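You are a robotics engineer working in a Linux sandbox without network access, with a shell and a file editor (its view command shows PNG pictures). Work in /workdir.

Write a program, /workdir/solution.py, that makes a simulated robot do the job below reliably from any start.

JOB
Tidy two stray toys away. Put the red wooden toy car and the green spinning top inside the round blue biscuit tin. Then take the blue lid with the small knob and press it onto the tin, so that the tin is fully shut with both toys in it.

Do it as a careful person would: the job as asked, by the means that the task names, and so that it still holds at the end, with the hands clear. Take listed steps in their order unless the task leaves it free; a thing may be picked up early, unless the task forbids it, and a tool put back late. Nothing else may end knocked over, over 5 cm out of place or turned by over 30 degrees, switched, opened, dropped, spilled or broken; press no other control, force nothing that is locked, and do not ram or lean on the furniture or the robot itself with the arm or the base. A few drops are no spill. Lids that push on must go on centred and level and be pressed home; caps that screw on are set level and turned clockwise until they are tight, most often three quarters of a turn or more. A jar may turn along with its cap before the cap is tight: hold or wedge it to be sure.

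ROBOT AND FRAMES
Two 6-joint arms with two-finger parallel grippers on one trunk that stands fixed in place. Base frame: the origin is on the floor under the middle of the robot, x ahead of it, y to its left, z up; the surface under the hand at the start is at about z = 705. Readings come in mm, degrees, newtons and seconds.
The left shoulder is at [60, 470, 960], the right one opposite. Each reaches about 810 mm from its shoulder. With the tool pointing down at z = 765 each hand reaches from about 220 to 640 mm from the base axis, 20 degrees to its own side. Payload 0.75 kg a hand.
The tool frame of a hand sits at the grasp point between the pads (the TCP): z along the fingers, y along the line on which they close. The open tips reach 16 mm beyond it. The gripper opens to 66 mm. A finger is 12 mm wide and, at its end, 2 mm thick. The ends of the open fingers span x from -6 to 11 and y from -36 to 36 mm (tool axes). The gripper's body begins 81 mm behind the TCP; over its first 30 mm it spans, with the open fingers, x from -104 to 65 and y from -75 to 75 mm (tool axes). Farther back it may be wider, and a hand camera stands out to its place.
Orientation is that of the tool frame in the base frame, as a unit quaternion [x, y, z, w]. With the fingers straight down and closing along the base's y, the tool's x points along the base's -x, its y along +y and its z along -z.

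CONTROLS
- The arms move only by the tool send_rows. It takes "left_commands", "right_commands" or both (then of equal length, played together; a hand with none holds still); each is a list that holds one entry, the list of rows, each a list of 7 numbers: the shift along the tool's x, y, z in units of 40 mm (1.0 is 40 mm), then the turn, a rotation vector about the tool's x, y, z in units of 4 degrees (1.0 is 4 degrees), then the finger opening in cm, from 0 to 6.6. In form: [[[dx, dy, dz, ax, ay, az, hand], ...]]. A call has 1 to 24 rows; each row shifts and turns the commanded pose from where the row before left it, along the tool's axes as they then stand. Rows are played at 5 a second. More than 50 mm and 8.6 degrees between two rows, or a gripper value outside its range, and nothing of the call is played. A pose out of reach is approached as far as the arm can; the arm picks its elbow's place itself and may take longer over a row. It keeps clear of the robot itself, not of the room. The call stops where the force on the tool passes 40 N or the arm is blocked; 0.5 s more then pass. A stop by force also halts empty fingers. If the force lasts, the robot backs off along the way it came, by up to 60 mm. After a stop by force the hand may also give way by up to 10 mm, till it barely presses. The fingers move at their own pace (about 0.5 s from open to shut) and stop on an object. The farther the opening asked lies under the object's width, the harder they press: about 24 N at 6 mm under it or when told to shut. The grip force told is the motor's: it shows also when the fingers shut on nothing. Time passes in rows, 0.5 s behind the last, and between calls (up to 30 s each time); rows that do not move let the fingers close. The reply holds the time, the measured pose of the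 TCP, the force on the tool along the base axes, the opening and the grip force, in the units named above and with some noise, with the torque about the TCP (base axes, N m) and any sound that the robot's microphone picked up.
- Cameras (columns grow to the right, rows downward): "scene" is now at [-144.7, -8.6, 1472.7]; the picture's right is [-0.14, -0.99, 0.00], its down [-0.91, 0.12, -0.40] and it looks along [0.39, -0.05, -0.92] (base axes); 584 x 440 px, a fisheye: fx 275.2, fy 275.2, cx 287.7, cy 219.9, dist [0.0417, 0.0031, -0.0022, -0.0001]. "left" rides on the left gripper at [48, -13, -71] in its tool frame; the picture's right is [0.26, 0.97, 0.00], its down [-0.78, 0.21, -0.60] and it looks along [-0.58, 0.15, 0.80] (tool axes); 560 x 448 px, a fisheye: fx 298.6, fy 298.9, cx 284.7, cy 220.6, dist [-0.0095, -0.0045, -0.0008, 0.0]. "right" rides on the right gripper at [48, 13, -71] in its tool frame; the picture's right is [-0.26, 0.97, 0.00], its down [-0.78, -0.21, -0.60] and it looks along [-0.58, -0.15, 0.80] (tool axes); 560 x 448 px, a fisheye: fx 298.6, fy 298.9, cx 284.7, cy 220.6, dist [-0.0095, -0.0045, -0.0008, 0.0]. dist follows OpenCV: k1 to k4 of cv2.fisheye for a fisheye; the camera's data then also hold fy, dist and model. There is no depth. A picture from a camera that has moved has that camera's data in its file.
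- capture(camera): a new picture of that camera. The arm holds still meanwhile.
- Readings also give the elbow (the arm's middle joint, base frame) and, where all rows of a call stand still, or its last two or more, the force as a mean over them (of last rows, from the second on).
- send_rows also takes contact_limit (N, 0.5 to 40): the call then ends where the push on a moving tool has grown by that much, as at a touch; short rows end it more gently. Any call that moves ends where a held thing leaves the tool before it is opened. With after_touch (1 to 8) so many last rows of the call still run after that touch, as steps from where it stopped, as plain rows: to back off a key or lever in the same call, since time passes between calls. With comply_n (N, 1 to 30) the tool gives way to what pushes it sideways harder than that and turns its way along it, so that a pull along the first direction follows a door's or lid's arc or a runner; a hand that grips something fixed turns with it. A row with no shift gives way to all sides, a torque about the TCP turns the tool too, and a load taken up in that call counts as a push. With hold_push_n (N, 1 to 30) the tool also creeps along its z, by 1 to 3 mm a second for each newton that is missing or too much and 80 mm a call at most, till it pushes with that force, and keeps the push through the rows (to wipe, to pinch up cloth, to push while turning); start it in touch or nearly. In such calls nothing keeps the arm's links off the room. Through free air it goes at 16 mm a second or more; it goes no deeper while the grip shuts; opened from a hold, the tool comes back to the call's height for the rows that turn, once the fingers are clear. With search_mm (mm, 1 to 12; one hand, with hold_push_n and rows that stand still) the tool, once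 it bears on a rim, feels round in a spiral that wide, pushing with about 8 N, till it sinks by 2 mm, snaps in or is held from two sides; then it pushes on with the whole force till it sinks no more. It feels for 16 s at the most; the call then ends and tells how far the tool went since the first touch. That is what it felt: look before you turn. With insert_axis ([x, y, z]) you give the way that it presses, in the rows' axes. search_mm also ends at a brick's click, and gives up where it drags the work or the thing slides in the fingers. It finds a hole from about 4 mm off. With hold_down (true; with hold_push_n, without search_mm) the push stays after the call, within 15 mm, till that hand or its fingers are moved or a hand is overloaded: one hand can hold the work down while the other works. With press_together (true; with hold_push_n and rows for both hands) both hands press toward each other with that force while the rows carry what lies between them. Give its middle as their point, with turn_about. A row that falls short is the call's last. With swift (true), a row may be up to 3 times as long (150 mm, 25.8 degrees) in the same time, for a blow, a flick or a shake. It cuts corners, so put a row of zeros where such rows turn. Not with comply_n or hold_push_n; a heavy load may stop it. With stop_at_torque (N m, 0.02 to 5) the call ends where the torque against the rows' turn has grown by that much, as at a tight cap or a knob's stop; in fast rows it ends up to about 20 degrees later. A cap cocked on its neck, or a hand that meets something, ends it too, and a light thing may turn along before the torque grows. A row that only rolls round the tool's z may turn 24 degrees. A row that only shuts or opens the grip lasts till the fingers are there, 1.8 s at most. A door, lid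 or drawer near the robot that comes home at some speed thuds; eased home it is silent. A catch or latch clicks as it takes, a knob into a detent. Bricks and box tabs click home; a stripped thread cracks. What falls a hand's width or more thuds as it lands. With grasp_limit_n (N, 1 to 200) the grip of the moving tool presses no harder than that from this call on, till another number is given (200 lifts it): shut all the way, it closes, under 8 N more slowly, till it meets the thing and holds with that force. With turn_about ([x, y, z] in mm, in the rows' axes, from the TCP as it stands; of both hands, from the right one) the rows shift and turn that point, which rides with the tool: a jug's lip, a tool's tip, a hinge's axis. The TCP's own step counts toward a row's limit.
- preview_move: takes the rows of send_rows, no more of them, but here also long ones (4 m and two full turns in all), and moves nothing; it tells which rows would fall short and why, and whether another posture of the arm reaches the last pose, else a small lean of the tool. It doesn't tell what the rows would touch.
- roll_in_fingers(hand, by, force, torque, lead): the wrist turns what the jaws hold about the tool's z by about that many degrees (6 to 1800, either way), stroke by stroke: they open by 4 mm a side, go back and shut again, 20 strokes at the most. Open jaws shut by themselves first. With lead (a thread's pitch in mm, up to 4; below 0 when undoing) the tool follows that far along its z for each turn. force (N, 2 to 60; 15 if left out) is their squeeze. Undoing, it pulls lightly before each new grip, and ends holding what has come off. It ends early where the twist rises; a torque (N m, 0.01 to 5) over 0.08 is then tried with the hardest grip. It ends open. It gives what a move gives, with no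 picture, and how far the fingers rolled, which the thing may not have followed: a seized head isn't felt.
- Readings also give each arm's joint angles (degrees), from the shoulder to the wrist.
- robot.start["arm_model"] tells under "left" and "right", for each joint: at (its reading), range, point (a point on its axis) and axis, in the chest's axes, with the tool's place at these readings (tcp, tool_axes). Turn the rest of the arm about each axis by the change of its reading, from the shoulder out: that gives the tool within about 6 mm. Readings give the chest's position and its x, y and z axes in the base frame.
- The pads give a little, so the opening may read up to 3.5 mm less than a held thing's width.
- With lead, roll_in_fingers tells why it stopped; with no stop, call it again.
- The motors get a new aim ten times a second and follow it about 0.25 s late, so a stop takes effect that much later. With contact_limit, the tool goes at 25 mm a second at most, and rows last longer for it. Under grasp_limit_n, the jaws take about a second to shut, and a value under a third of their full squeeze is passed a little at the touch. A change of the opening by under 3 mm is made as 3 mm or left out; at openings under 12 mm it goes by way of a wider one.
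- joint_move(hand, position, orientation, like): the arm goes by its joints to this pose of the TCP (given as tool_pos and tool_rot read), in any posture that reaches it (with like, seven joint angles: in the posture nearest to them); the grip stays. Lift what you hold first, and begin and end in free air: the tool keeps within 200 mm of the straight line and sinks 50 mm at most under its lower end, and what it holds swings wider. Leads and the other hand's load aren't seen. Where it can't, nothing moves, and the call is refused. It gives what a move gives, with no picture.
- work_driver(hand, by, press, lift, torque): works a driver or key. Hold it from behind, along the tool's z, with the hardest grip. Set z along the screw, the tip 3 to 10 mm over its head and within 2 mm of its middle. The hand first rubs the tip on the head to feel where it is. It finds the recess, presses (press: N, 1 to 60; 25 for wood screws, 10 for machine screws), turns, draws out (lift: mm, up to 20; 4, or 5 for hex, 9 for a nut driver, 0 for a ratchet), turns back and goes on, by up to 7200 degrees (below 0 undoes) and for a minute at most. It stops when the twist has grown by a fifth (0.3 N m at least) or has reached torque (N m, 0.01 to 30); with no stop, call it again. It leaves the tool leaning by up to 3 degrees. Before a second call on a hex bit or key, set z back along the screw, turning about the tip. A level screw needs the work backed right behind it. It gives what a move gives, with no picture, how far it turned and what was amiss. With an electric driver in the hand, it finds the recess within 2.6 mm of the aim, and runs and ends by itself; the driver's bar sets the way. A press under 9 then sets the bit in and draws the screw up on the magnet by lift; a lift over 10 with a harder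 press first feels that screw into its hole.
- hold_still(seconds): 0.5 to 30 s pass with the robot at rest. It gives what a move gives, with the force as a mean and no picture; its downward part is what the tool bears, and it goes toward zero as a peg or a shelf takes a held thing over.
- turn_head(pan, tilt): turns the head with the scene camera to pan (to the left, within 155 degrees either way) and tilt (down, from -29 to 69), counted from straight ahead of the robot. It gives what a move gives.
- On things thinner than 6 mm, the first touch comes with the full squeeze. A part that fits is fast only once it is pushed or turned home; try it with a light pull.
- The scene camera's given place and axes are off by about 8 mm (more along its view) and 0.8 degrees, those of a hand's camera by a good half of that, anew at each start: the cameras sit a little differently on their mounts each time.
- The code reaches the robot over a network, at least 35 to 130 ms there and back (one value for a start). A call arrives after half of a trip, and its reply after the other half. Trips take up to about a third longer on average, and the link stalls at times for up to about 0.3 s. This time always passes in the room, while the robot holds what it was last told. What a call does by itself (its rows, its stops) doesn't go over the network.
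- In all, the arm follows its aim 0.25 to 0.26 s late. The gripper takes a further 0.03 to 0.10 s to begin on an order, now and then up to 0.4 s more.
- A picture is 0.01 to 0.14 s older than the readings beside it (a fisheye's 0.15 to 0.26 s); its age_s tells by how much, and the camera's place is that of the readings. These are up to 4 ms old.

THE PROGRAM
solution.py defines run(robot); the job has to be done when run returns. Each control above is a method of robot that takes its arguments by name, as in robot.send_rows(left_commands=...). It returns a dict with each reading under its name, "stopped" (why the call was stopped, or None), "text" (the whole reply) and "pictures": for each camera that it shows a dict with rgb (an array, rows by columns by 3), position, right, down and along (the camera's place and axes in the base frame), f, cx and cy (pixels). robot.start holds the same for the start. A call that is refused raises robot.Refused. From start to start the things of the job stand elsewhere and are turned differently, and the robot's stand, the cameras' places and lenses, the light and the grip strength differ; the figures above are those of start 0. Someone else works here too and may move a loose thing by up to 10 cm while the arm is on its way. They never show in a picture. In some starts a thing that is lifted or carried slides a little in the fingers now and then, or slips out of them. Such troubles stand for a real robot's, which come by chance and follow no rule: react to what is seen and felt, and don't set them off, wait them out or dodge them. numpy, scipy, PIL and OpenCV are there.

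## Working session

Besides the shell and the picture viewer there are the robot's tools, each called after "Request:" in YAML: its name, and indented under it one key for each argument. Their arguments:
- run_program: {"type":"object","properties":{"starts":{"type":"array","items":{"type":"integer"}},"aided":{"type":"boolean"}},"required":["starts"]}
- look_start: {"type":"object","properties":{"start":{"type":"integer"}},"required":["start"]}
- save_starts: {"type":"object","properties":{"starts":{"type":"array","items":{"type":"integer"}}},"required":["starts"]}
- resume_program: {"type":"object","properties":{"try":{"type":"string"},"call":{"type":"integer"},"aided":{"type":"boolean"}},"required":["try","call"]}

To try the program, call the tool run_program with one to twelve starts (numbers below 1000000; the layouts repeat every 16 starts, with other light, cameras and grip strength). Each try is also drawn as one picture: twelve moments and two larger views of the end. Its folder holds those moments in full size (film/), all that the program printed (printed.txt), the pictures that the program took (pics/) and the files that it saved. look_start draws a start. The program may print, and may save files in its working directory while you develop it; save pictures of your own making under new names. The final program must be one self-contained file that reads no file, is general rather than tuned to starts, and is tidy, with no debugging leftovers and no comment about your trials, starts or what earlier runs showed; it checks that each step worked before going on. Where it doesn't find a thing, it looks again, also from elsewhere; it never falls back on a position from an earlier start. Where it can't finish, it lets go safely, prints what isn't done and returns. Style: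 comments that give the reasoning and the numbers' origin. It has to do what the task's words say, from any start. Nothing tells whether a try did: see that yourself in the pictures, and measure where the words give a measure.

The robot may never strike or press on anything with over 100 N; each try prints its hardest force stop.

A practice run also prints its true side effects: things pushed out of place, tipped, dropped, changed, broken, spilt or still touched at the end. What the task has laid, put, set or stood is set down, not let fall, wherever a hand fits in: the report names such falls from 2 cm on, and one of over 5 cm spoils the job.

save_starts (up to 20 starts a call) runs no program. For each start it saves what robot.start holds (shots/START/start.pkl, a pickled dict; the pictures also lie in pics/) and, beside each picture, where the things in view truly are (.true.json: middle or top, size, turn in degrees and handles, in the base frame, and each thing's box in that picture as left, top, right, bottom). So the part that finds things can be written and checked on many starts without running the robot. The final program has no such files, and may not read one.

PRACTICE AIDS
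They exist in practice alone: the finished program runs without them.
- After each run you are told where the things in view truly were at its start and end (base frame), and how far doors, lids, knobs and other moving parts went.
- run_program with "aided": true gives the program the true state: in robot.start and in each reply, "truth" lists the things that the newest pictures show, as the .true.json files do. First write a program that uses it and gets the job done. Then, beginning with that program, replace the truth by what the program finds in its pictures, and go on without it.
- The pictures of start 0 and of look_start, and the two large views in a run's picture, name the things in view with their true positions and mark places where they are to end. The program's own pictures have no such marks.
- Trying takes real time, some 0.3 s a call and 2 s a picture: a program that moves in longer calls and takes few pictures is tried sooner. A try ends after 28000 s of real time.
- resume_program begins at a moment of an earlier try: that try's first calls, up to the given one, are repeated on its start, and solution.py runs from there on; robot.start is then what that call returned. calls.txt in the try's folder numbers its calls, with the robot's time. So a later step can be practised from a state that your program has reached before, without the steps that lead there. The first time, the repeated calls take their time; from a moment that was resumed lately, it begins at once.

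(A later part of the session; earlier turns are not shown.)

```bash
cd /workdir; cat src/p1_geom.py src/p2_vision.py
```

```text
"""Put the red toy car and the green spinning top into the biscuit tin and press its lid on.

The arms' readings are off by degrees, so the program first calibrates them on the tin, the lid
and its own fingers. Each thing is then found by fitting a model of its outline to a picture, and
is measured again from close by just before it is taken. The lid is steered onto the tin while the
other hand's camera watches both. Lengths are in mm, angles in radians, forces in N.
"""
import re
from itertools import product

import cv2
import numpy as np
from scipy.ndimage import gaussian_filter1d, map_coordinates
from scipy.spatial.transform import Rotation

DEG = np.pi / 180
UP = np.array([0., 0., 1.])
TABLE = 705.                    # height of the table top, from the task


# ---------------------------------------------------------------- geometry

def unit(v):
    v = np.asarray(v, float)
    return v / np.maximum(np.linalg.norm(v, axis=-1, keepdims=True), 1e-12)


def rot_x(a):
    c, s = np.cos(a), np.sin(a)
    return np.array([[1, 0, 0], [0, c, -s], [0, s, c]])


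def rot_y(a):
    c, s = np.cos(a), np.sin(a)
    return np.array([[c, 0, s], [0, 1, 0], [-s, 0, c]])


def rot_z(a):
    c, s = np.cos(a), np.sin(a)
    return np.array([[c, -s, 0], [s, c, 0], [0, 0, 1]])


def rot_exp(vector):
    return cv2.Rodrigues(np.array(vector, float))[0]


def rot_log(R):
    return Rotation.from_matrix(R).as_rotvec()


def turn_between(a, b):
    """The least turn, as a rotation vector, that takes the unit vector a to b."""
    return unit(np.cross(a, b)) * 2 * np.arcsin(np.linalg.norm(b - a) / 2)


def bearing(v):
    return np.arctan2(v[1], v[0])


def heading(angle):
    return np.array([np.cos(angle), np.sin(angle), 0.])


def flat_distance(a, b):
    return np.linalg.norm((np.asarray(a) - b)[..., :2], axis=-1)


class Pose:
    """A frame: its origin p and its axes, the columns of R. The planner also stacks many in one."""

    def __init__(self, p=(0, 0, 0), R=np.eye(3)):
        self.p, self.R = np.array(p, float), np.array(R, float)

    def __matmul__(self, other):
        return Pose(self.p + self.R @ other.p, self.R @ other.R)

    def inverse(self):
        return Pose(-self.p @ self.R, self.R.T)

    def to_world(self, X):
        return np.asarray(X, float) @ self.R.T + self.p

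    def to_local(self, X):
        return (np.asarray(X, float) - self.p) @ self.R

    def moved(self, shift, turn=(0, 0, 0)):
        """Shifted, and turned about its own origin, both in the outer frame's axes."""
        return Pose(self.p + shift, rot_exp(turn) @ self.R)

    def toward(self, other, part):
        return self.moved(part * (other.p - self.p), part * rot_log(other.R @ self.R.T))

    def angle_to(self, other):
        return np.linalg.norm(rot_log(other.R @ self.R.T))


def robust_solve(residuals, x, prior, noise, outlier, rounds=3):
    """Gauss-Newton with Cauchy weights on the residuals and a zero-mean Gaussian prior on x."""
    x = np.array(x, float)
    for _ in range(rounds):
        r = residuals(x)
        J = np.array([(residuals(x + d) - r) / 1e-4 for d in 1e-4 * np.eye(len(x))]).T
        w = 1 / (1 + (r / outlier) ** 2) / noise ** 2
        x -= np.linalg.solve(J.T @ (J * w[:, None]) + np.diag(prior ** -2.),
                             J.T @ (w * r) + x * prior ** -2.)
    return x


# ---------------------------------------------------------------- arm kinematics
# Link lengths and joint ranges are those of robot.start["arm_model"], without its fixed third
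# joint. The left arm mirrors the right one.

MIRROR = {'right': 1, 'left': -1}
UPPER_ARM, UPPER_SKEW = np.hypot(300, 60), np.arctan2(60, 300)
FOREARM, WRIST_TO_TCP = 300., 199.7
# The ranges less a margin; the elbow stays 15 degrees and the wrist 12 degrees from straight.
JOINT_LOW = np.array([-167, -96, 26, -167, 12, -167]) * DEG
JOINT_HIGH = np.array([167, 68, 170, 167, 118, 167]) * DEG
TOOL_AXES = np.array([[0., 0, 1], [0, 1, 0], [-1, 0, 0]])   # of a hand that points ahead


def shoulder(side):
    return np.array([60., -470. * MIRROR[side], 960.])


def forward(side, q):
    """The tool's pose at the joint angles q."""
    m, rise = MIRROR[side], q[1] + UPPER_SKEW
    base = rot_z(m * q[0])
    forearm = base @ rot_y(q[1] + q[2] - np.pi / 2)
    elbow = shoulder(side) + base @ [UPPER_ARM * np.sin(rise), 0, UPPER_ARM * np.cos(rise)]
    R = forearm @ rot_x(m * q[3]) @ rot_y(q[4]) @ rot_x(m * q[5]) @ TOOL_AXES
    return Pose(elbow + FOREARM * forearm[:, 0] + WRIST_TO_TCP * R[:, 2], R)


def inverse(side, tool):
    """Joint angles for a tool pose, elbow up and wrist bent down; the elbow straight if too far."""
    m = MIRROR[side]
    wrist = tool.p - WRIST_TO_TCP * tool.R[..., 2] - shoulder(side)
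    x, y, z = wrist.T
    cos_bend = (x * x + y * y + z * z - UPPER_ARM ** 2 - FOREARM ** 2) / (2 * UPPER_ARM * FOREARM)
    bend, azimuth = np.arccos(np.clip(cos_bend, -1, 1)), np.arctan2(y, x)
    rise = (np.arctan2(np.hypot(x, y), z)
            - np.arctan2(FOREARM * np.sin(bend), UPPER_ARM + FOREARM * np.cos(bend)))
    forearm = Rotation.from_euler('ZY', np.stack([azimuth, rise + bend - np.pi / 2], -1))
    M = forearm.inv().as_matrix() @ tool.R @ TOOL_AXES.T
    return np.stack([m * azimuth, rise - UPPER_SKEW, bend + UPPER_SKEW,
                     m * np.arctan2(M[..., 1, 0], -M[..., 2, 0]), np.arccos(np.clip(M[..., 0, 0], -1, 1)),
                     m * np.arctan2(M[..., 0, 1], M[..., 0, 2])], -1)


def strain(side, tool):
    """The cost of a pose: 100 out of reach, and up to 18 as the elbow nears straight.

    Within 45 degrees of straight the tool comes to rest twice as far off, and the joints' friction
    alone can read as the 40 N at which the robot stops.
    """
    q = inverse(side, tool)
    out_of_reach = ((q < JOINT_LOW) | (q > JOINT_HIGH)).any(-1)
    return 100 * out_of_reach + .02 * np.maximum(0, 45 - (q[..., 2] - UPPER_SKEW) / DEG) ** 2


def joint_angles(side, reply):
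    """The joints' readings, which are rounded to 0.1 degree, made finer by that of the TCP."""
    q = np.delete(reply[side + '_joint angles'], 2) * DEG
    p = forward(side, q).p
    J = np.array([(forward(side, q + d).p - p) / 1e-4 for d in 1e-4 * np.eye(6)]).T
    return q + J.T @ np.linalg.solve(J @ J.T + 150 ** 2 * np.eye(3), reply[side + '_tool_pos'] - p)


def tool_axes(azimuth, lean=0., roll=0.):
    """A hand that points down, its fingertips swung out toward the azimuth by lean."""
    return rot_z(azimuth) @ rot_y(np.pi / 2 - lean) @ rot_x(roll) @ TOOL_AXES


# ---------------------------------------------------------------- models of the things
# All sizes were measured in calibrated close-up pictures.

TIN_RADIUS, TIN_HEIGHT = 98.5, 83.8
LID_RADIUS, LID_SKIRT, KNOB_WIDTH, KNOB_HEIGHT = 99.9, 13., 20., 34.
# The car's side outline (x toward its nose, z up), the half width of its body, and its wheels.
CAR_PROFILE = np.array([(-61.3, 9), (61.3, 9), (61.3, 26.5), (30.8, 35), (14.2, 59.5), (-30.2, 59.5),
                        (-48.8, 36), (-61.3, 30)])
CAR_HALF_WIDTH, WHEEL_X, WHEEL_RADIUS, WHEEL_OUTSIDE = 18.8, 36., 16., 31.
# The top's two green parts as (radius, distance along its axis from the middle of the white band).
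TOP_CONE = np.array([(24, 2.2), (21.2, 7), (16, 15), (8.3, 23), (0, 31.3)])
TOP_STEM = np.array([(0, -41.7), (4.1, -41.7), (4.1, -12), (21, -5.5), (24, -2.2)])
TOP_RADIUS, TOP_TILT, TOP_HEIGHT = 25., 29.5 * DEG, 22.5
# Sections through a finger: z, least and greatest x, thickness from its pad outward (tool axes).
FINGER = np.array([(-81, -24, 24, 31), (-54, -30, 31, 31), (-39, -24, 25, 28), (-24, -18, 18, 22),
                   (-4, -11, 14, 12), (16, -4, 9, 3)], float)
# Three straight edges of a finger that its hand's camera sees in outline, and the way out of it.
FINGER_EDGES = [((-1.7, -.1, 15.8), (7.6, -.1, 15.8), (0, -1, 1)),
                ((-1.7, -.1, 15.8), (-18.2, 4.5, -30), (-1, -1, 0)),
                ((7.6, 3.4, 15.8), (15.3, 17.6, -20), (1, 1, 0))]


class Shape:
    """A solid as samples of its edges, in rows of point, tangent, two face normals and way out.

    An edge is in outline where just one of its faces is turned to the eye. solid(X) tells what
    fills the points X: 0 nothing, 1 the thing's own tint, 2 another colour. rests are the poses,
    over the surface under it, in which the thing can lie. skin are points all over its surface.
    """

    def __init__(self, tint, edges, solid, skin=(), rests=(Pose(),)):
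        self.tint, self.edges, self.solid, self.rests = tint, np.vstack(edges), solid, rests
        self.skin = np.vstack([np.zeros((0, 3)), *skin])
        points = self.edges[:, :3]
        self.middle = (points.min(0) + points.max(0)) / 2
        self.radius = np.linalg.norm(points - self.middle, axis=1).max()

    def outline(self, eye):
        sight = eye - self.edges[:, :3]
        first, second = ((sight * self.edges[:, k:k + 3]).sum(1) > 0 for k in (6, 9))
        return self.edges[first != second]


def circle(radius, z, step=6.):
    angle = np.linspace(0, 2 * np.pi, int(2 * np.pi * radius / step) + 1, endpoint=False)
    return np.c_[radius * np.cos(angle), radius * np.sin(angle), 0 * angle + z]


def straight_edge(a, b, first, second, out, step=3.):
    a, b = np.array(a, float), np.array(b, float)
    count = max(1, round(np.linalg.norm(b - a) / step))
    return np.array([[*(a + (b - a) * (k + .5) / count), *unit(b - a), *first, *second, *out]
                     for k in range(count)])


def turned_edges(profile, around):
    """Edges of a body of revolution about z. An end off the axis is a border of its paint."""
    angle = np.arange(around) * 2 * np.pi / around
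    half = np.pi / around

    def ring(v, shift=0.):
        return np.c_[v[0] * np.cos(angle + shift), v[0] * np.sin(angle + shift), 0 * angle + v[1]]

    profile = np.array(profile, float)
    along = unit(np.diff(profile, axis=0))
    normal = np.c_[along[:, 1], -along[:, 0]]
    tangent, rows = ring((1, 0), np.pi / 2), []
    for k, (a, b) in enumerate(zip(profile, profile[1:])):
        if k and along[k] @ normal[k - 1] < 0:      # only convex corners can be in outline
            rows.append(np.hstack([ring(a), tangent, ring(normal[k - 1]), ring(normal[k]),
                                   ring(normal[k - 1] + normal[k])])[::max(1, int(20 / a[0]))])
        count = max(1, round(np.linalg.norm(b - a) / 3)) if a[1] != b[1] else 0
        for j in range(count):
            rows.append(np.hstack([ring(a + (b - a) * (j + .5) / count), ring(along[k]),
                                   ring(normal[k], -half), ring(normal[k], half), ring(normal[k])]))
    for k, way in ((0, -1), (-1, 1)):
        if profile[k, 0] > 0:
            rows.append(np.hstack([ring(profile[k]), tangent, ring(normal[k]), 0 * tangent,
                                   ring(way * along[k])]))
    return rows


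def tin_shape():
    def solid(X):
        r = np.hypot(X[..., 0], X[..., 1])
        return (r < TIN_RADIUS - 1) & (r > TIN_RADIUS - 6) & (X[..., 2] < TIN_HEIGHT - 1)
    profile = [(0, 0), (TIN_RADIUS, 0), (TIN_RADIUS, TIN_HEIGHT), (0, TIN_HEIGHT)]
    skin = [circle(TIN_RADIUS - 1, TIN_HEIGHT + 1), *(circle(TIN_RADIUS - 1, z, 12) for z in (15, 50))]
    return Shape('blue', turned_edges(profile, 160), solid, skin)


def lid_shape():
    def solid(X):
        return ((np.hypot(X[..., 0], X[..., 1]) < LID_RADIUS - 1)
                & (abs(X[..., 2] - LID_SKIRT / 2) < LID_SKIRT / 2 - 1))
    profile = [(0, 0), (LID_RADIUS, 0), (LID_RADIUS, LID_SKIRT), (0, LID_SKIRT)]
    skin = [circle(LID_RADIUS, 0, 12), circle(LID_RADIUS, LID_SKIRT, 12), circle(60, LID_SKIRT, 20),
            circle(KNOB_WIDTH / 2, KNOB_HEIGHT)]
    return Shape('blue', turned_edges(profile, 160), solid, skin)


def car_shape():
    corners = np.insert(CAR_PROFILE, 1, 0, axis=1)
    along = unit(np.roll(corners, -1, 0) - corners)
    normal = np.c_[along[:, 2], along[:, 1], -along[:, 0]]
    across, rows = np.array([0., 1, 0]), []
    for k, a in enumerate(corners):
        b = corners[(k + 1) % len(corners)]
        for side in (across, -across):
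            rows.append(straight_edge(a + CAR_HALF_WIDTH * side, b + CAR_HALF_WIDTH * side,
                                      normal[k], side, normal[k] + side))
        if along[k] @ normal[k - 1] < 0:
            rows.append(straight_edge(a - CAR_HALF_WIDTH * across, a + CAR_HALF_WIDTH * across,
                                      normal[k - 1], normal[k], normal[k - 1] + normal[k]))
    roof = CAR_PROFILE[:1:-1]

    def solid(X):
        x, y, z = X[..., 0], abs(X[..., 1]), X[..., 2]
        body = ((y < CAR_HALF_WIDTH) & (z > CAR_PROFILE[0, 1])
                & (z < np.interp(x, roof[:, 0], roof[:, 1], left=-1, right=-1)))
        wheel = ((y < WHEEL_OUTSIDE) & (y > CAR_HALF_WIDTH)
                 & (np.hypot(abs(x) - WHEEL_X, z - WHEEL_RADIUS) < WHEEL_RADIUS))
        return body + 2 * wheel
    rests = (Pose(), Pose((0, 0, WHEEL_OUTSIDE), rot_x(90 * DEG)),
             Pose((0, 0, WHEEL_OUTSIDE), rot_x(-90 * DEG)),
             Pose((0, 0, CAR_PROFILE[:, 1].max()), rot_x(180 * DEG)))
    wheels = [circle(WHEEL_RADIUS, y, 8)[:, [0, 2, 1]] + (x, 0, WHEEL_RADIUS)
              for x in (-WHEEL_X, WHEEL_X) for y in (-WHEEL_OUTSIDE, WHEEL_OUTSIDE)]
    return Shape('red', rows, solid, [np.vstack(rows)[::3, :3], *wheels], rests)


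def top_shape():
    profile = np.vstack([TOP_STEM[1:], TOP_CONE])

    def solid(X):
        z = X[..., 2]
        inside = np.hypot(X[..., 0], X[..., 1]) < np.interp(z, profile[:, 1], profile[:, 0], 0, 0)
        return inside * (1 + (abs(z) < TOP_CONE[0, 1]))
    # It lies on its rim and its stem, or on the flank of its cone.
    rests = (Pose((0, 0, TOP_HEIGHT), rot_y(TOP_TILT - 90 * DEG)),
             Pose((0, 0, 21), rot_y(-130 * DEG)))
    return Shape('green', turned_edges(TOP_CONE, 48) + turned_edges(TOP_STEM, 48), solid,
                 [circle(r, z) for r, z in (*profile, (4.1, -27), (TOP_RADIUS, 0))], rests)


def fingers_shape(opening):
    rows = []
    for sign in (1, -1):
        for a, b, out in FINGER_EDGES:
            a, b, out = (np.array(v) * (1, sign, 1) for v in (a, b, out))
            pad = (0, sign * opening / 2, 0)
            rows.append(straight_edge(a + pad, b + pad, (1, 0, 0), (0, 0, 0), out, 1.5))

    def solid(X):       # grown by 3 mm: it masks what the fingers may hide
        x, y, z = X[..., 0], abs(X[..., 1]) - opening / 2, X[..., 2]
        low, high, thick = (np.interp(z, FINGER[:, 0], FINGER[:, k]) for k in (1, 2, 3))
        return (z < 19) & (x > low - 3) & (x < high + 3) & (y > -3) & (y < thick + 3)
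    return Shape('dark', rows, solid)


TIN, LID, CAR, TOP = tin_shape(), lid_shape(), car_shape(), top_shape()
LEAST_AREA = {CAR: 1500, TOP: 350}      # mm^2 of its colour: about a quarter of what a toy shows


class Thing:
    """A shape at a pose; score (0 to 1) is the part of its outline that a picture bore out."""

    def __init__(self, shape, pose, score=0.):
< truncated lines 344-384 >
...nd white too.
        red = .86 * r - g + .14 * b
        self.tints = {'red': red, 'green': -red, 'blue': b - g, 'dark': -g}
        self.light = cv2.blur((r + g) / 2, (3, 3))
        self.hues = {k: cv2.blur(v, (3, 3)) / (self.light + .1) for k, v in self.tints.items()}
        self.wood = np.float32((abs(self.hues['red']) < .2) & (self.hues['blue'] < .28)
                               & (self.light > .25))

    def correct(self, errors):
        """Set the camera where it truly is, given six joint offsets and its error on the mount."""
        self.camera = self.mount.moved(errors[6:9], errors[9:] * DEG)
        if self.side:
            self.fingers.pose = forward(self.side, self.q + errors[:6] * DEG)
            self.camera = self.fingers.pose @ self.camera

    def tinted(self, toy):
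        """The car's red hue is 0.5 to 0.8, the top's green one 0.2 to 0.5; blue paint has some too."""
        return (self.hues[toy.tint] > (.35 if toy is CAR else .15)) & (self.hues['blue'] < .6)

    def pixels(self, X):
        local = self.camera.to_local(X)
        across = np.maximum(np.hypot(local[..., 0], local[..., 1]), 1e-9)
        angle = np.arctan2(across, local[..., 2])
        stretch = angle * np.polyval(self.lens, angle ** 2) / across
        return local[..., :2] * stretch[..., None] * self.focal + self.centre

    def rays(self, uv):
        m = (np.asarray(uv, float) - self.centre) / self.focal
        angle = bent = np.maximum(np.linalg.norm(m, axis=-1, keepdims=True), 1e-9)
        for _ in range(6):
            angle = bent / np.polyval(self.lens, angle ** 2)
        return np.concatenate([m * np.sin(angle) / bent, np.cos(angle)], -1) @ self.camera.R.T

    def at_height(self, uv, z):
        ray = self.rays(uv)
        return self.camera.p + ray * (z - self.camera.p[2]) / np.minimum(ray[..., 2:], -1e-3)

    def in_frame(self, uv):
        """Inside the picture and short of the fisheye's black corners."""
        size = np.array(self.light.shape[::-1])
        return (((uv > 2) & (uv < size - 3)).all(-1)
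                & (np.linalg.norm(uv - size / 2, axis=-1) < .55 * size[0]))

    @staticmethod
    def sample(image, uv):
        return map_coordinates(image, [uv[..., 1], uv[..., 0]], np.float32, order=1, mode='nearest')

    def behind(self, X, thing):
        back = unit(self.camera.p - X)[:, None]
        return thing.solid(X[:, None] + back * np.arange(8, 260, 4.)[:, None]).any(1)

    def visible(self, X, others=()):
        """Whether the points X are in the picture, and not behind the fingers or other things."""
        seen = self.in_frame(self.pixels(X))
        for thing in others:
            seen &= ~self.behind(X, thing)
        if self.fingers:
            near = unit(X - self.camera.p)[:, None] * np.arange(15, 130, 3.)[:, None]
            seen &= ~self.fingers.solid(self.camera.p + near).any(1)
        return seen


# ---------------------------------------------------------------- fitting outlines

def find_edges(view, thing, reach, others=(), least=.5):
    """Look across the thing's expected outline, reach pixels each way, for its true edge.

    Gives the outline's points (thing's frame), the edge pixels found, the outline's normals in
    the picture and the number of points that ought to show (this least part of the outline).
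    """
    edges = thing.shape.outline(thing.pose.to_local(view.camera.p))
    X = thing.pose.to_world(edges[:, :3])
    tangent, out = edges[:, 3:6] @ thing.pose.R.T, edges[:, 12:] @ thing.pose.R.T
    if thing is view.fingers:
        bare = seen = view.in_frame(view.pixels(X))
    else:
        bare = ~view.behind(X + .7 * unit(out), thing)
        seen = bare & view.visible(X, others)
    points, X, tangent, out = edges[seen, :3], X[seen], tangent[seen], out[seen]
    uv = view.pixels(X)
    along = unit(view.pixels(X + .1 * tangent) - uv)
    normal = np.c_[along[:, 1], -along[:, 0]]
    normal *= np.sign(((view.pixels(X + .1 * out) - uv) * normal).sum(1))[:, None]

    tint = thing.shape.tint
    offsets = np.arange(-reach - 3, reach + 3.1, .5)
    line = uv[:, None] + normal[:, None] * offsets[:, None]
    profile = sum(view.sample(view.tints[tint], line + k * along[:, None]) for k in (-1, 0, 1)) / 3
    drop = -gaussian_filter1d(profile, 2, axis=1, order=1)
    inside, outside = line - 2.5 * normal[:, None], line + 2.5 * normal[:, None]
    if tint == 'dark':                  # the fingers are told only from the wood
        plausible = (view.sample(view.wood, outside) > .5) & (
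            view.sample(view.light, inside) < .75 * view.sample(view.light, outside))
    else:
        hue = view.sample(view.hues[tint], inside)
        plausible = (hue > .13) & (view.sample(view.hues[tint], outside) < .65 * hue)
    merit = drop * plausible / (1 + (offsets / reach) ** 2)
    merit[:, 1:-1] *= (drop[:, 1:-1] >= drop[:, :-2]) & (drop[:, 1:-1] >= drop[:, 2:])
    row, peak = np.arange(len(uv)), 6 + merit[:, 6:-6].argmax(1)
    before, best, after = (drop[row, peak + k] for k in (-1, 0, 1))
    fine = np.clip(.5 * (after - before) / np.maximum(2 * best - before - after, 1e-9), -1, 1)
    found = uv + normal * (offsets[peak] + .5 * fine)[:, None]
    good = (merit[row, peak] > .004) & view.in_frame(found)
    return points[good], found[good], normal[good], max(len(uv), least * bare.sum(), 1)


def misses(view, pose, edges):
    """How far, in pixels, the outline at this pose lies outside the edges that were found."""
    points, found, normal, _ = edges
    return ((view.pixels(pose.to_world(points)) - found) * normal).sum(1)


# How far a thing may be from where it was expected: x, y, z in mm, then turns in degrees.
RESTING = np.array([40, 40, 2, .5, .5, 40])     # on its surface, seen by a calibrated camera
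ROUGH = np.array([40, 40, 12, 3, 3, 40])        # the same before the calibration
PROPPED = np.array([40, 40, 20, 15, 15, 40])    # resting on something else
LOOSE = np.array([6, 6, 6, 8, 8, 8])            # in the fingers


def fit(views, thing, slack=RESTING, reaches=(10, 6, 3, 2), others=(), least=.5):
    """The thing moved so that its outline lies on the edges in these views."""
    def placed(x):
        turn = x[3:] * DEG
        if thing.shape is not CAR:      # a round thing's spin would pass for shrinking: leave it out
            turn = turn_between(thing.pose.R[:, 2], rot_exp(turn) @ thing.pose.R[:, 2])
        return Thing(thing.shape, thing.pose.moved(x[:3], turn))

    def residuals(x):
        pose = placed(x).pose
        return np.concatenate([misses(v, pose, e) for v, e in zip(views, edges)])

    x = np.zeros(6)
    for reach in reaches:
        edges = [find_edges(v, placed(x), reach, others, least) for v in views]
        x = robust_solve(residuals, x, slack, 1., reach / 4, 2)
    score = (abs(residuals(x)) < 1.5).sum() / sum(e[3] for e in edges)
    return Thing(thing.shape, thing.pose.moved(x[:3], x[3:] * DEG), score)


# ---------------------------------------------------------------- searching a picture

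def find_round(view, shape, floor=TABLE, near=None, within=160., slack=RESTING, others=()):
    """The tin or the lid, standing at the height floor; None if the picture doesn't show it.

    The picture is mapped onto the plane of the thing's upper face. There the lid is a blue disc
    and the tin's mouth a metal-grey one; the best matches of such a disc are fitted.
    """
    radius, height = (TIN_RADIUS, TIN_HEIGHT) if shape is TIN else (LID_RADIUS, LID_SKIRT)
    step = 6.
    x, y = np.meshgrid(np.arange(60, 860, step), np.arange(-720, 720, step), indexing='ij')
    plane = np.stack([x, y, 0 * x + floor + height], -1)
    uv = view.pixels(plane)
    blue, light = view.sample(view.hues['blue'], uv), view.sample(view.light, uv)
    # The blue hue is 0.3 to 0.8 on bare metal and 1.0 to 1.7 on the paint.
    match = (blue > .25) & (blue < .9) & (light > .15) if shape is TIN else blue > .9
    match[match] = view.visible(plane[match], others)
    r = step * np.hypot(*np.ogrid[-22:23, -22:23])
    disc, ring = r < radius - 5, (r > radius + 5) & (r < radius + 30)
    merit = cv2.filter2D(np.float32(match), -1, np.float32(disc / disc.sum() - ring / ring.sum()),
                         borderType=cv2.BORDER_CONSTANT)
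    merit[(x < 160) | (x > 760)] = 0
    if near is not None:
        merit[flat_distance(plane, near) > within] = 0
    best = None
    for _ in range(3):
        peak = np.unravel_index(merit.argmax(), merit.shape)
        if merit[peak] < .28:
            break
        merit[flat_distance(plane, plane[peak]) < 80] = 0
        wide = view.focal[0] * 25 / np.linalg.norm(plane[peak] - view.camera.p)     # 25 mm
        thing = fit([view], Thing(shape, Pose(plane[peak] - height * UP)), slack,
                    (round(wide), round(wide * .7), round(wide * .4) + 1, 4, 2), others)
        face = thing.pose.to_world(shape.edges[::5, :3] * (.6, .6, 0) + height * UP)
        hue = view.sample(view.hues['blue'], view.pixels(face[view.visible(face, others)]))
        painted = (hue > .9).sum() > len(hue) / 2
        if painted == (shape is LID) and thing.score > (best.score if best else .5):
            best = thing
    return best


def stencil(view, thing, uv):
    """For a grid of pixels: 1 where the thing's own tint would show, -1 in a margin round that."""
    depth = np.linalg.norm(thing.middle - view.camera.p) + np.linspace(-1, 1, 48) * thing.shape.radius
    filled = thing.solid(view.camera.p + view.rays(uv)[..., None, :] * depth[:, None])
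    drawn = np.float32(np.take_along_axis(filled, (filled > 0).argmax(-1)[..., None], -1)[..., 0] == 1)
    return 2 * drawn - cv2.dilate(drawn, np.ones((5, 5), np.uint8))


def white_band(view, thing, others):
    """The part of the top's band that shows pale; this tells it from green blocks and rings."""
    out = unit(circle(TOP_RADIUS, 0, 2)) @ thing.pose.R.T
    X = thing.p + TOP_RADIUS * out
    facing = ((out * unit(view.camera.p - X)).sum(1) > .4) & view.visible(X + out, others)
    uv = view.pixels(X[facing])
    green, blue = view.sample(view.hues['green'], uv), view.sample(view.hues['blue'], uv)
    return ((green < .25) & (blue > .1) & (blue < .7)).sum() / max(len(uv), 12)


def match_toy(view, shape, spot, floor, tinted, slack, others):
    """The toy as it best explains the tinted pixels round a spot, with its score.

    Stencils of the toy, turned every way, are slid over the picture; the best are fitted.
    """
    scale = np.linalg.norm(spot - view.camera.p) / view.focal[0]        # mm per pixel
    grid = np.arange(-29, 30) * shape.radius / 14 / scale
    uv = view.pixels(spot) + np.stack(np.meshgrid(grid, grid), -1)
    under = view.at_height(uv, spot[2])
    seen = view.visible(under.reshape(-1, 3), others).reshape(under.shape[:2])
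    patch = view.sample(tinted, uv) > .5
    glare = (view.sample(view.light, uv) > .8) & (view.sample(view.hues['blue'], uv) > .15) & ~patch
    image = np.float32((2 * patch - 1) * seen)
    best = Thing(shape, Pose())
    for rest in shape.rests:
        guesses = [Thing(shape, Pose(floor * UP, rot_z(yaw)) @ rest) for yaw in np.arange(0, 360, 30) * DEG]
        for thing in guesses:
            thing.pose.p[:2] += (spot - thing.middle)[:2]
            kernel = stencil(view, thing, uv[11:-11, 11:-11])
            merit = cv2.filter2D(image, -1, kernel / abs(kernel).sum(), borderType=cv2.BORDER_CONSTANT)
            thing.pose.p += under.reshape(-1, 3)[merit.argmax()] - spot
            thing.score = merit.max()
        for thing in sorted(guesses, key=lambda guess: -guess.score)[:4]:
            if thing.score < .4:
                break
            wide = max(2, round(6 / scale))
            thing = fit([view], thing, slack, (wide, wide, max(2, wide // 2), 2), others)
            kernel = stencil(view, thing, uv)
            hit = (kernel > 0) & seen & patch
            missed = seen & np.where(patch, kernel < 0, kernel > 0)
            overlap = hit.sum() / max(hit.sum() + missed.sum() - .6 * (missed & glare).sum(),
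                                      .6 * (kernel > 0).sum(), 1)
            thing.score = (2 * overlap + thing.score) / 3 - .03 * (rest is not shape.rests[0])
            if shape is TOP:
                thing.score *= .6 + .4 * min(1, 1.5 * white_band(view, thing, others))
            best = max(best, thing, key=lambda t: t.score)
        if best.score > .85:
            break
    return best


def find_toy(view, shape, floor=TABLE, near=None, within=160., slack=RESTING, others=()):
    """The car or the top, lying at the height floor; None if the picture doesn't show it."""
    tinted = view.tinted(shape)
    _, _, stats, middles = cv2.connectedComponentsWithStats(np.uint8(tinted))
    best = None
    for count, middle in zip(stats[1:, cv2.CC_STAT_AREA], middles[1:]):
        spot = view.at_height(middle, floor + 25)
        area = count * (np.linalg.norm(spot - view.camera.p) / view.focal[0]) ** 2
        big_enough = count > 25 and 1 < area / LEAST_AREA[shape] < 20
        on_table = 180 < spot[0] < 720 and abs(spot[1]) < 620
        if big_enough and on_table and (near is None or flat_distance(spot, near) < within):
            thing = match_toy(view, shape, spot, floor, np.float32(tinted), slack, others)
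            if thing.score > (best.score if best else .7):
                best = thing
    return best


def find(view, shape, **where):
    """Any of the four things; None if the picture doesn't show it."""
    if shape is not LID:
        return (find_round if shape is TIN else find_toy)(view, shape, **where)
    lid = find_round(view, LID, **where)
    if lid and lid.score > .8 or view.side is None:
        return lid
    # It may also lean against the tin, or lie on it.
    raised = [find_round(view, LID, TABLE + height, **{**where, 'slack': PROPPED}) for height in (35, 78)]
    return max(filter(None, [lid, *raised]), key=lambda thing: thing.score, default=None)


def find_held(views, thing, tool):
    """A thing in the fingers, in which it may have slid along the pads or swung between them."""
    best = Thing(thing.shape, thing.pose)
    for slide, swing in sorted(product((0, 10, 20), (0, -15, 15, -35, 35)), key=lambda c: c[0] + abs(c[1])):
        guess = tool @ Pose((0, 0, slide), rot_y(swing * DEG)) @ tool.inverse() @ thing.pose
        found = fit(views, Thing(thing.shape, guess), LOOSE, (24, 16, 10, 6, 3, 2), least=.25)
        best = max(best, found, key=lambda t: t.score)
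        if best.score > .6:
            break
    return best


def patch_in_tin(view, shape, tin):
    """The middle of a toy's colour in the tin, seen from above; None if there is too little."""
    steps = np.arange(-96, 97, 2.)
    X = np.array([(x, y, 25) for x in steps for y in steps if np.hypot(x, y) < TIN_RADIUS - 8]) + tin.p
    X = X[view.visible(X, [tin])]
    X = X[view.sample(np.float32(view.tinted(shape)), view.pixels(X)) > .5]
    return X.mean(0) if 4 * len(X) > LEAST_AREA[shape] else None
```

```bash
cd /workdir; sed -n 168,215p src/p2_vision.py; cat src/p3_arm.py
```

```text
    """A shape at a pose; score (0 to 1) is the part of its outline that a picture bore out."""

    def __init__(self, shape, pose, score=0.):
        self.shape, self.pose, self.score = shape, pose, score

    @property
    def p(self):
        return self.pose.p

    @property
    def middle(self):
        return self.pose.to_world(self.shape.middle)

    @property
    def skin(self):
        return self.pose.to_world(self.shape.skin)

    def solid(self, X):
        return self.shape.solid(self.pose.to_local(X))


# ---------------------------------------------------------------- pictures

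class View:
    """A picture with its camera, and its colours as they compare with those of the table."""

    def __init__(self, picture, side=None, q=None, opening=None):
        self.side, self.q = side, q
        self.told = Pose(picture['position'], Rotation.from_matrix(
            np.array([picture['right'], picture['down'], picture['along']], float).T).as_matrix())
        self.focal = np.array([picture['f'], picture.get('fy', picture['f'])])
        self.centre = np.array([picture['cx'], picture['cy']])
        self.lens = np.r_[picture.get('dist', np.zeros(4))[::-1], 1]
        self.fingers = Thing(fingers_shape(opening), Pose()) if side else None
        self.mount = forward(side, q).inverse() @ self.told if side else self.told
        self.correct(np.zeros(12))

        # Light and colour cast vary, so all colours are divided by that of the yellowish wood.
        rgb = np.asarray(picture['rgb'], np.float32)
        r, g, b = rgb.transpose(2, 0, 1)
        wood = (b < .8 * g) & (r > .85 * g) & (r < 1.5 * g) & (g > 25)
        r, g, b = (rgb / (np.median(rgb[wood], axis=0) if wood.any() else (150, 130, 70))
                   ).transpose(2, 0, 1)
        # Each tint is nought on wood in any shade; red and green are nought on grey and white too.
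        red = .86 * r - g + .14 * b
        self.tints = {'red': red, 'green': -red, 'blue': b - g, 'dark': -g}
        self.light = cv2.blur((r + g) / 2, (3, 3))
        self.hues = {k: cv2.blur(v, (3, 3)) / (self.light + .1) for k, v in self.tints.items()}


# ---------------------------------------------------------------- moving an arm

OPEN = 66.
CRUISE = TABLE + 170            # with the TCP this high, the hand and its load clear the tin
# Measured in degrees: how far each joint droops under the arm's weight (see weight), and how far
# it trails its command, unloaded and loaded. The last two are a tenth low, so as not to overshoot.
DROOP = np.array([0, 1.85, .33, 0, 0, 0]) * DEG
FRICTION = np.array([.14, .7, .17, .08, .17, .12]) * DEG
LOADED_FRICTION = np.array([0, .45, .18, 0, 0, 0]) * DEG
LEVER = np.array([550, 550, 350, 200, 200, 100])        # about how far from each joint the tips are
# In a hand camera's picture, the fingers leave the part round this ray free (camera axes).
CLEAR_RAY = unit([0, -.38, 1])


class Setback(Exception):
    """A step didn't go as planned; it can be begun again."""


def weight(q):
    """The moments of the arm's weight about its joints, about 1 when it is stretched out level."""
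    forearm = np.sin(q[1] + q[2])
    return np.array([0, .68 * np.sin(q[1] + UPPER_SKEW) + .37 * forearm, forearm, 0, 0, 0])


class Link:
    """The way to the robot. It notes whether the lid's catch was last heard to snap or to pop."""

    def __init__(self, robot):
        self.robot, self.start, self.latched = robot, robot.start, False

    def call(self, control, **arguments):
        reply = getattr(self.robot, control)(**arguments)
        for sound in re.findall('snap|pop', str(reply.get('heard'))):
            self.latched = sound == 'snap'
        return reply

    def picture(self, camera):
        return self.call('capture', camera=camera)['pictures'][camera]


class Arm:
    """One arm with its hand and camera. Its methods take true poses, not those that it reads."""

    def __init__(self, link, side):
        self.link, self.side = link, side
        self.errors = np.zeros(12)      # as View.correct takes them
        self.read(link.start)
        self.aim, self.grip = forward(side, self.q), OPEN       # what it was last told
        self.bias = np.zeros(6)         # what droop and friction don't explain of a joint's miss
        self.way = np.zeros(6)          # -1 to 1: the way each joint last moved
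        self.mount = View(link.start['pictures'][side], side, self.q, OPEN).mount

    def read(self, reply):
        self.q = joint_angles(self.side, reply)
        self.opening = reply[self.side + '_opening']
        self.force = np.array(reply[self.side + '_contact_force'])

    @property
    def pose(self):
        return forward(self.side, self.q + self.errors[:6] * DEG)

    def send(self, aims):
        """Command these poses, one a row."""
        for first in range(0, len(aims), 24):
            rows = []
            for aim in aims[first:first + 24]:
                step, self.aim = self.aim.inverse() @ aim, aim
                rows.append(np.r_[step.p / 40, rot_log(step.R) / (4 * DEG), self.grip / 10].tolist())
            reply = self.link.call('send_rows', **{self.side + '_commands': [rows]})
            self.read(reply)
            if reply['stopped']:        # the command is then set to where the arm has got to
                self.aim, self.way = forward(self.side, self.q), np.zeros(6)
                raise Setback(reply['stopped'])

    def anchor(self):
        """Rows are steps from the last command, known only roughly at the start or after a stop.

        A joint move to where the arm is anyway makes it exact.
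        """
        self.read(self.link.call(
            'joint_move', hand=self.side, position=self.aim.p.tolist(),
            orientation=Rotation.from_matrix(self.aim.R).as_quat().tolist(),
            like=np.insert(self.q / DEG, 2, 0).tolist()))
        self.bias, self.way = np.zeros(6), np.zeros(6)

    def lead(self, q):
        """How far the command must lead the joints, given the way that they move."""
        return (FRICTION + LOADED_FRICTION * abs(weight(q))) * self.way - DROOP * weight(q)

    def follow(self, path, free=True, tries=3):
        """Go through these true joint angles, one a row. In free air the bias is learnt anew."""
        readings = np.array(path) - self.errors[:6] * DEG
        q, aims = self.q, [self.aim]
        for wanted in readings:
            self.way, q = np.clip(self.way + (wanted - q) / (.05 * DEG), -1, 1), wanted
            last, aim = aims[-1], forward(self.side, wanted + self.bias + self.lead(wanted))
            # A row may be 50 mm and 8.6 degrees at most.
            count = int(max(np.linalg.norm(aim.p - last.p) / 49, last.angle_to(aim) / (8.5 * DEG))) + 1
            aims += [last.toward(aim, (k + 1) / count) for k in range(count)]
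        try:
            self.send(aims[1:] + aims[-1:])
        except Setback as stop:
            # A stretched arm's force reading is mostly friction (see strain): it goes on.
            if tries == 1 or 'force' not in str(stop) or self.q[2] - UPPER_SKEW > 45 * DEG:
                raise
            self.follow(path[np.linalg.norm(readings - self.q, axis=1).argmin():], free, tries - 1)
            return
        if free:
            self.bias = np.clip(inverse(self.side, self.aim) - self.q - self.lead(self.q), -3 * DEG, 3 * DEG)

    def line(self, goal, step=20., free=True):
        """Go straight to a pose, by step mm a row."""
        start = self.pose
        count = int(max(np.linalg.norm(goal.p - start.p) / step, start.angle_to(goal) / (5 * DEG))) + 1
        self.follow([inverse(self.side, start.toward(goal, (k + 1) / count)) for k in range(count)], free)

    def swing(self, goal, step=35.):
        """Go to a pose with all joints turning evenly, easing in and out; the way bows upward."""
        start, end = self.q + self.errors[:6] * DEG, inverse(self.side, goal)
        poses = [forward(self.side, start + (end - start) * k / 8) for k in range(9)]
        rows = sum(max(np.linalg.norm(a.p - b.p) / step, a.angle_to(b) / (7 * DEG))
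                   for a, b in zip(poses, poses[1:]))
        speed = np.r_[.5, np.ones(int(rows)), .5]
        self.follow([start + (end - start) * t for t in np.cumsum(speed) / speed.sum()])

    def settle(self, goal, tolerance=1.5, rounds=4):
        """Work off what friction has left of the way to a pose; 1 degree counts as 1.5 mm."""
        wanted = inverse(self.side, goal)
        for _ in range(rounds):
            pose, q = self.pose, self.q + self.errors[:6] * DEG
            if max(np.linalg.norm(goal.p - pose.p), pose.angle_to(goal) / DEG * 1.5) < tolerance:
                break
            # A joint that is nearly there is left alone: it would only jump past its place.
            self.follow([np.where(abs(wanted - q) * LEVER > tolerance / 3, wanted, q)])

    def nudge(self, point, goal, step=2., free=True):
        """Bring a point that rides with the tool to a goal a few mm away, to about 0.3 mm.

        The elbow sticks and then jumps by 2 mm, so it is left at rest in the middle of its
        friction, and the waist, the shoulder and the wrist's bend do the work.
        """
        q, joints = self.q + self.errors[:6] * DEG, np.eye(6)[[0, 1, 4]]
        now = forward(self.side, q).to_world(point)
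        J = np.array([(forward(self.side, q + 1e-4 * d).to_world(point) - now) / 1e-4 for d in joints]).T
        change = np.linalg.solve(J, goal - now) @ joints
        count = int(np.linalg.norm(goal - now) / step) + 1
        self.way[2] = 0
        self.follow([q + change * (k + 1) / count for k in range(count)], free)

    def lower(self, goal):
        """Go down to a pose in short steps; less far if the hand lags, for its load then rests."""
        for height in (*np.arange(self.pose.p[2] - goal.p[2] - 8, 2, -8), 0):
            self.line(goal.moved(height * UP), 4, free=False)
            if self.pose.p[2] > goal.p[2] + height + 6:
                break

    def set_grip(self, opening):
        """Work the fingers, which takes up to a second, with the arm pushing on nothing."""
        self.grip, self.way = opening, np.zeros(6)
        self.follow([self.q + self.errors[:6] * DEG] * 4, free=False)

    def cruising(self, pose):
        """The pose at cruising height over this one, drawn in or tipped to spare the elbow."""
        pose = pose.moved(max(0, CRUISE - pose.p[2]) * UP)
        out = heading(bearing(pose.p - shoulder(self.side)))
        back, tip = np.array(list(product(range(0, 81, 5), range(-20, 21, 5)))).T[..., None]
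        near = Pose(pose.p - back * out,
                    Rotation.from_rotvec(tip * DEG * np.cross(out, UP)).as_matrix() @ pose.R)
        best = (strain(self.side, near) + (back + 3 * abs(tip))[:, 0] / 20).argmin()
        return Pose(near.p[best], near.R[best])

    def rise(self):
        """Go straight up until hand and load are over the tin's rim, then on to cruising height."""
        pose = self.pose
        clear = pose.moved((TABLE + TIN_HEIGHT + 50 - pose.p[2]) * UP)
        if pose.p[2] < clear.p[2] - 10 and strain(self.side, clear) < 100:
            self.line(clear)
        if self.pose.p[2] < CRUISE - 10:
            self.line(self.cruising(self.pose))

    def look(self):
        view = View(self.link.picture(self.side), self.side, self.q, self.opening)
        view.correct(self.errors)
        return view

    def viewpoint(self, target, distance, lean=0., roll=0.):
        """A pose from which the camera has the target in clear view, leaning more if it must."""
        azimuth = bearing(target - shoulder(self.side))
        R = np.array([tool_axes(azimuth, lean + more, roll) for more in np.arange(0, 50, 4) * DEG])
        poses = Pose(target - R @ self.mount.to_world(distance * CLEAR_RAY), R)
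        costs = strain(self.side, poses) + .3 * np.arange(len(R))
        best = costs.argmin()
        return Pose(poses.p[best], R[best]) if costs[best] < 100 else None

    def waiting(self, target=None):
        """A pose out of the other arm's way, from which the camera sees the target."""
        p = shoulder(self.side) + (250, 40 * MIRROR[self.side], 30)
        if target is None:
            return Pose(p, tool_axes(0))
        # The camera is some 70 mm over the TCP, and CLEAR_RAY leans 16 degrees more than the tool.
        sight = unit(target - p - 70 * UP)
        return Pose(p, tool_axes(bearing(sight), np.arccos(-sight[2]) - 16 * DEG))


# ---------------------------------------------------------------- calibration

# Likely sizes of an arm's errors: joint offsets (degrees), camera shift (mm) and turn (degrees).
ERROR_SIZES = np.array([.7, .6, .7, 3, 2, 3, 6, 6, 8, .45, .45, .45])


def calibrate(arms, sightings):
    """Find the arms' errors from (view, thing) pairs: the tin or the lid as each view showed it.

    The errors are those with which all views agree on one tin and one lid, standing on the table,
    and show the fingers where they are. Gives the two things.
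    """
    counts = [sum(view.side == side for view, _ in sightings) for side in arms]
    if min(counts) < 4 or len({thing.shape for _, thing in sightings}) < 2:
        raise Setback('too few views showed the tin and the lid')
    views = list({id(view): view for view, _ in sightings}.values())
    middle = {shape: np.median([t.p for _, t in sightings if t.shape is shape], axis=0)
              for shape in (TIN, LID)}
    for view in views:
        view.correct(arms[view.side].errors)

    def apply(x):
        for k, arm in enumerate(arms.values()):
            arm.errors = x[12 * k:12 * k + 12].copy()
        for view in views:
            view.correct(arms[view.side].errors)
        return {shape: Thing(shape, Pose((*middle[shape][:2] + x[k:k + 2], TABLE)))
                for shape, k in ((TIN, 24), (LID, 26))}

    def residuals(x):
        things = apply(x)
        return np.concatenate([misses(v, things[t.shape].pose, e) for (v, t), e in zip(sightings, edges)]
                              + [misses(v, v.fingers.pose, e) for v, e in zip(views, finger_edges)])

    x = np.r_[(*(arm.errors for arm in arms.values()), np.zeros(4))]
    prior = np.r_[ERROR_SIZES, ERROR_SIZES, [50] * 4]
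    edges = [find_edges(view, t, 2) for view, t in sightings]
    for reach in (30, 30, 20, 10, 5, 3, 2):
        things = apply(x)
        if reach <= 5:
            edges = [find_edges(view, things[t.shape], reach, [things[TIN]] * (t.shape is LID))
                     for view, t in sightings]
        finger_edges = [find_edges(view, view.fingers, reach) for view in views]
        x = robust_solve(residuals, x, prior, 2., reach / 4, 2)
    things = apply(x)
    scores = [(abs(misses(v, things[t.shape].pose, e)) < 1.5).sum() / e[3] / t.score
              for (v, t), e in zip(sightings, edges)]
    dbg('calibration', np.round(sorted(scores)[:3], 2).tolist())  # DEV
    if min(scores) < .7:        # as when one of them was moved in between
        apply(0 * x)
        raise Setback('the views of the tin and the lid disagree')
    return things[TIN], things[LID]
```

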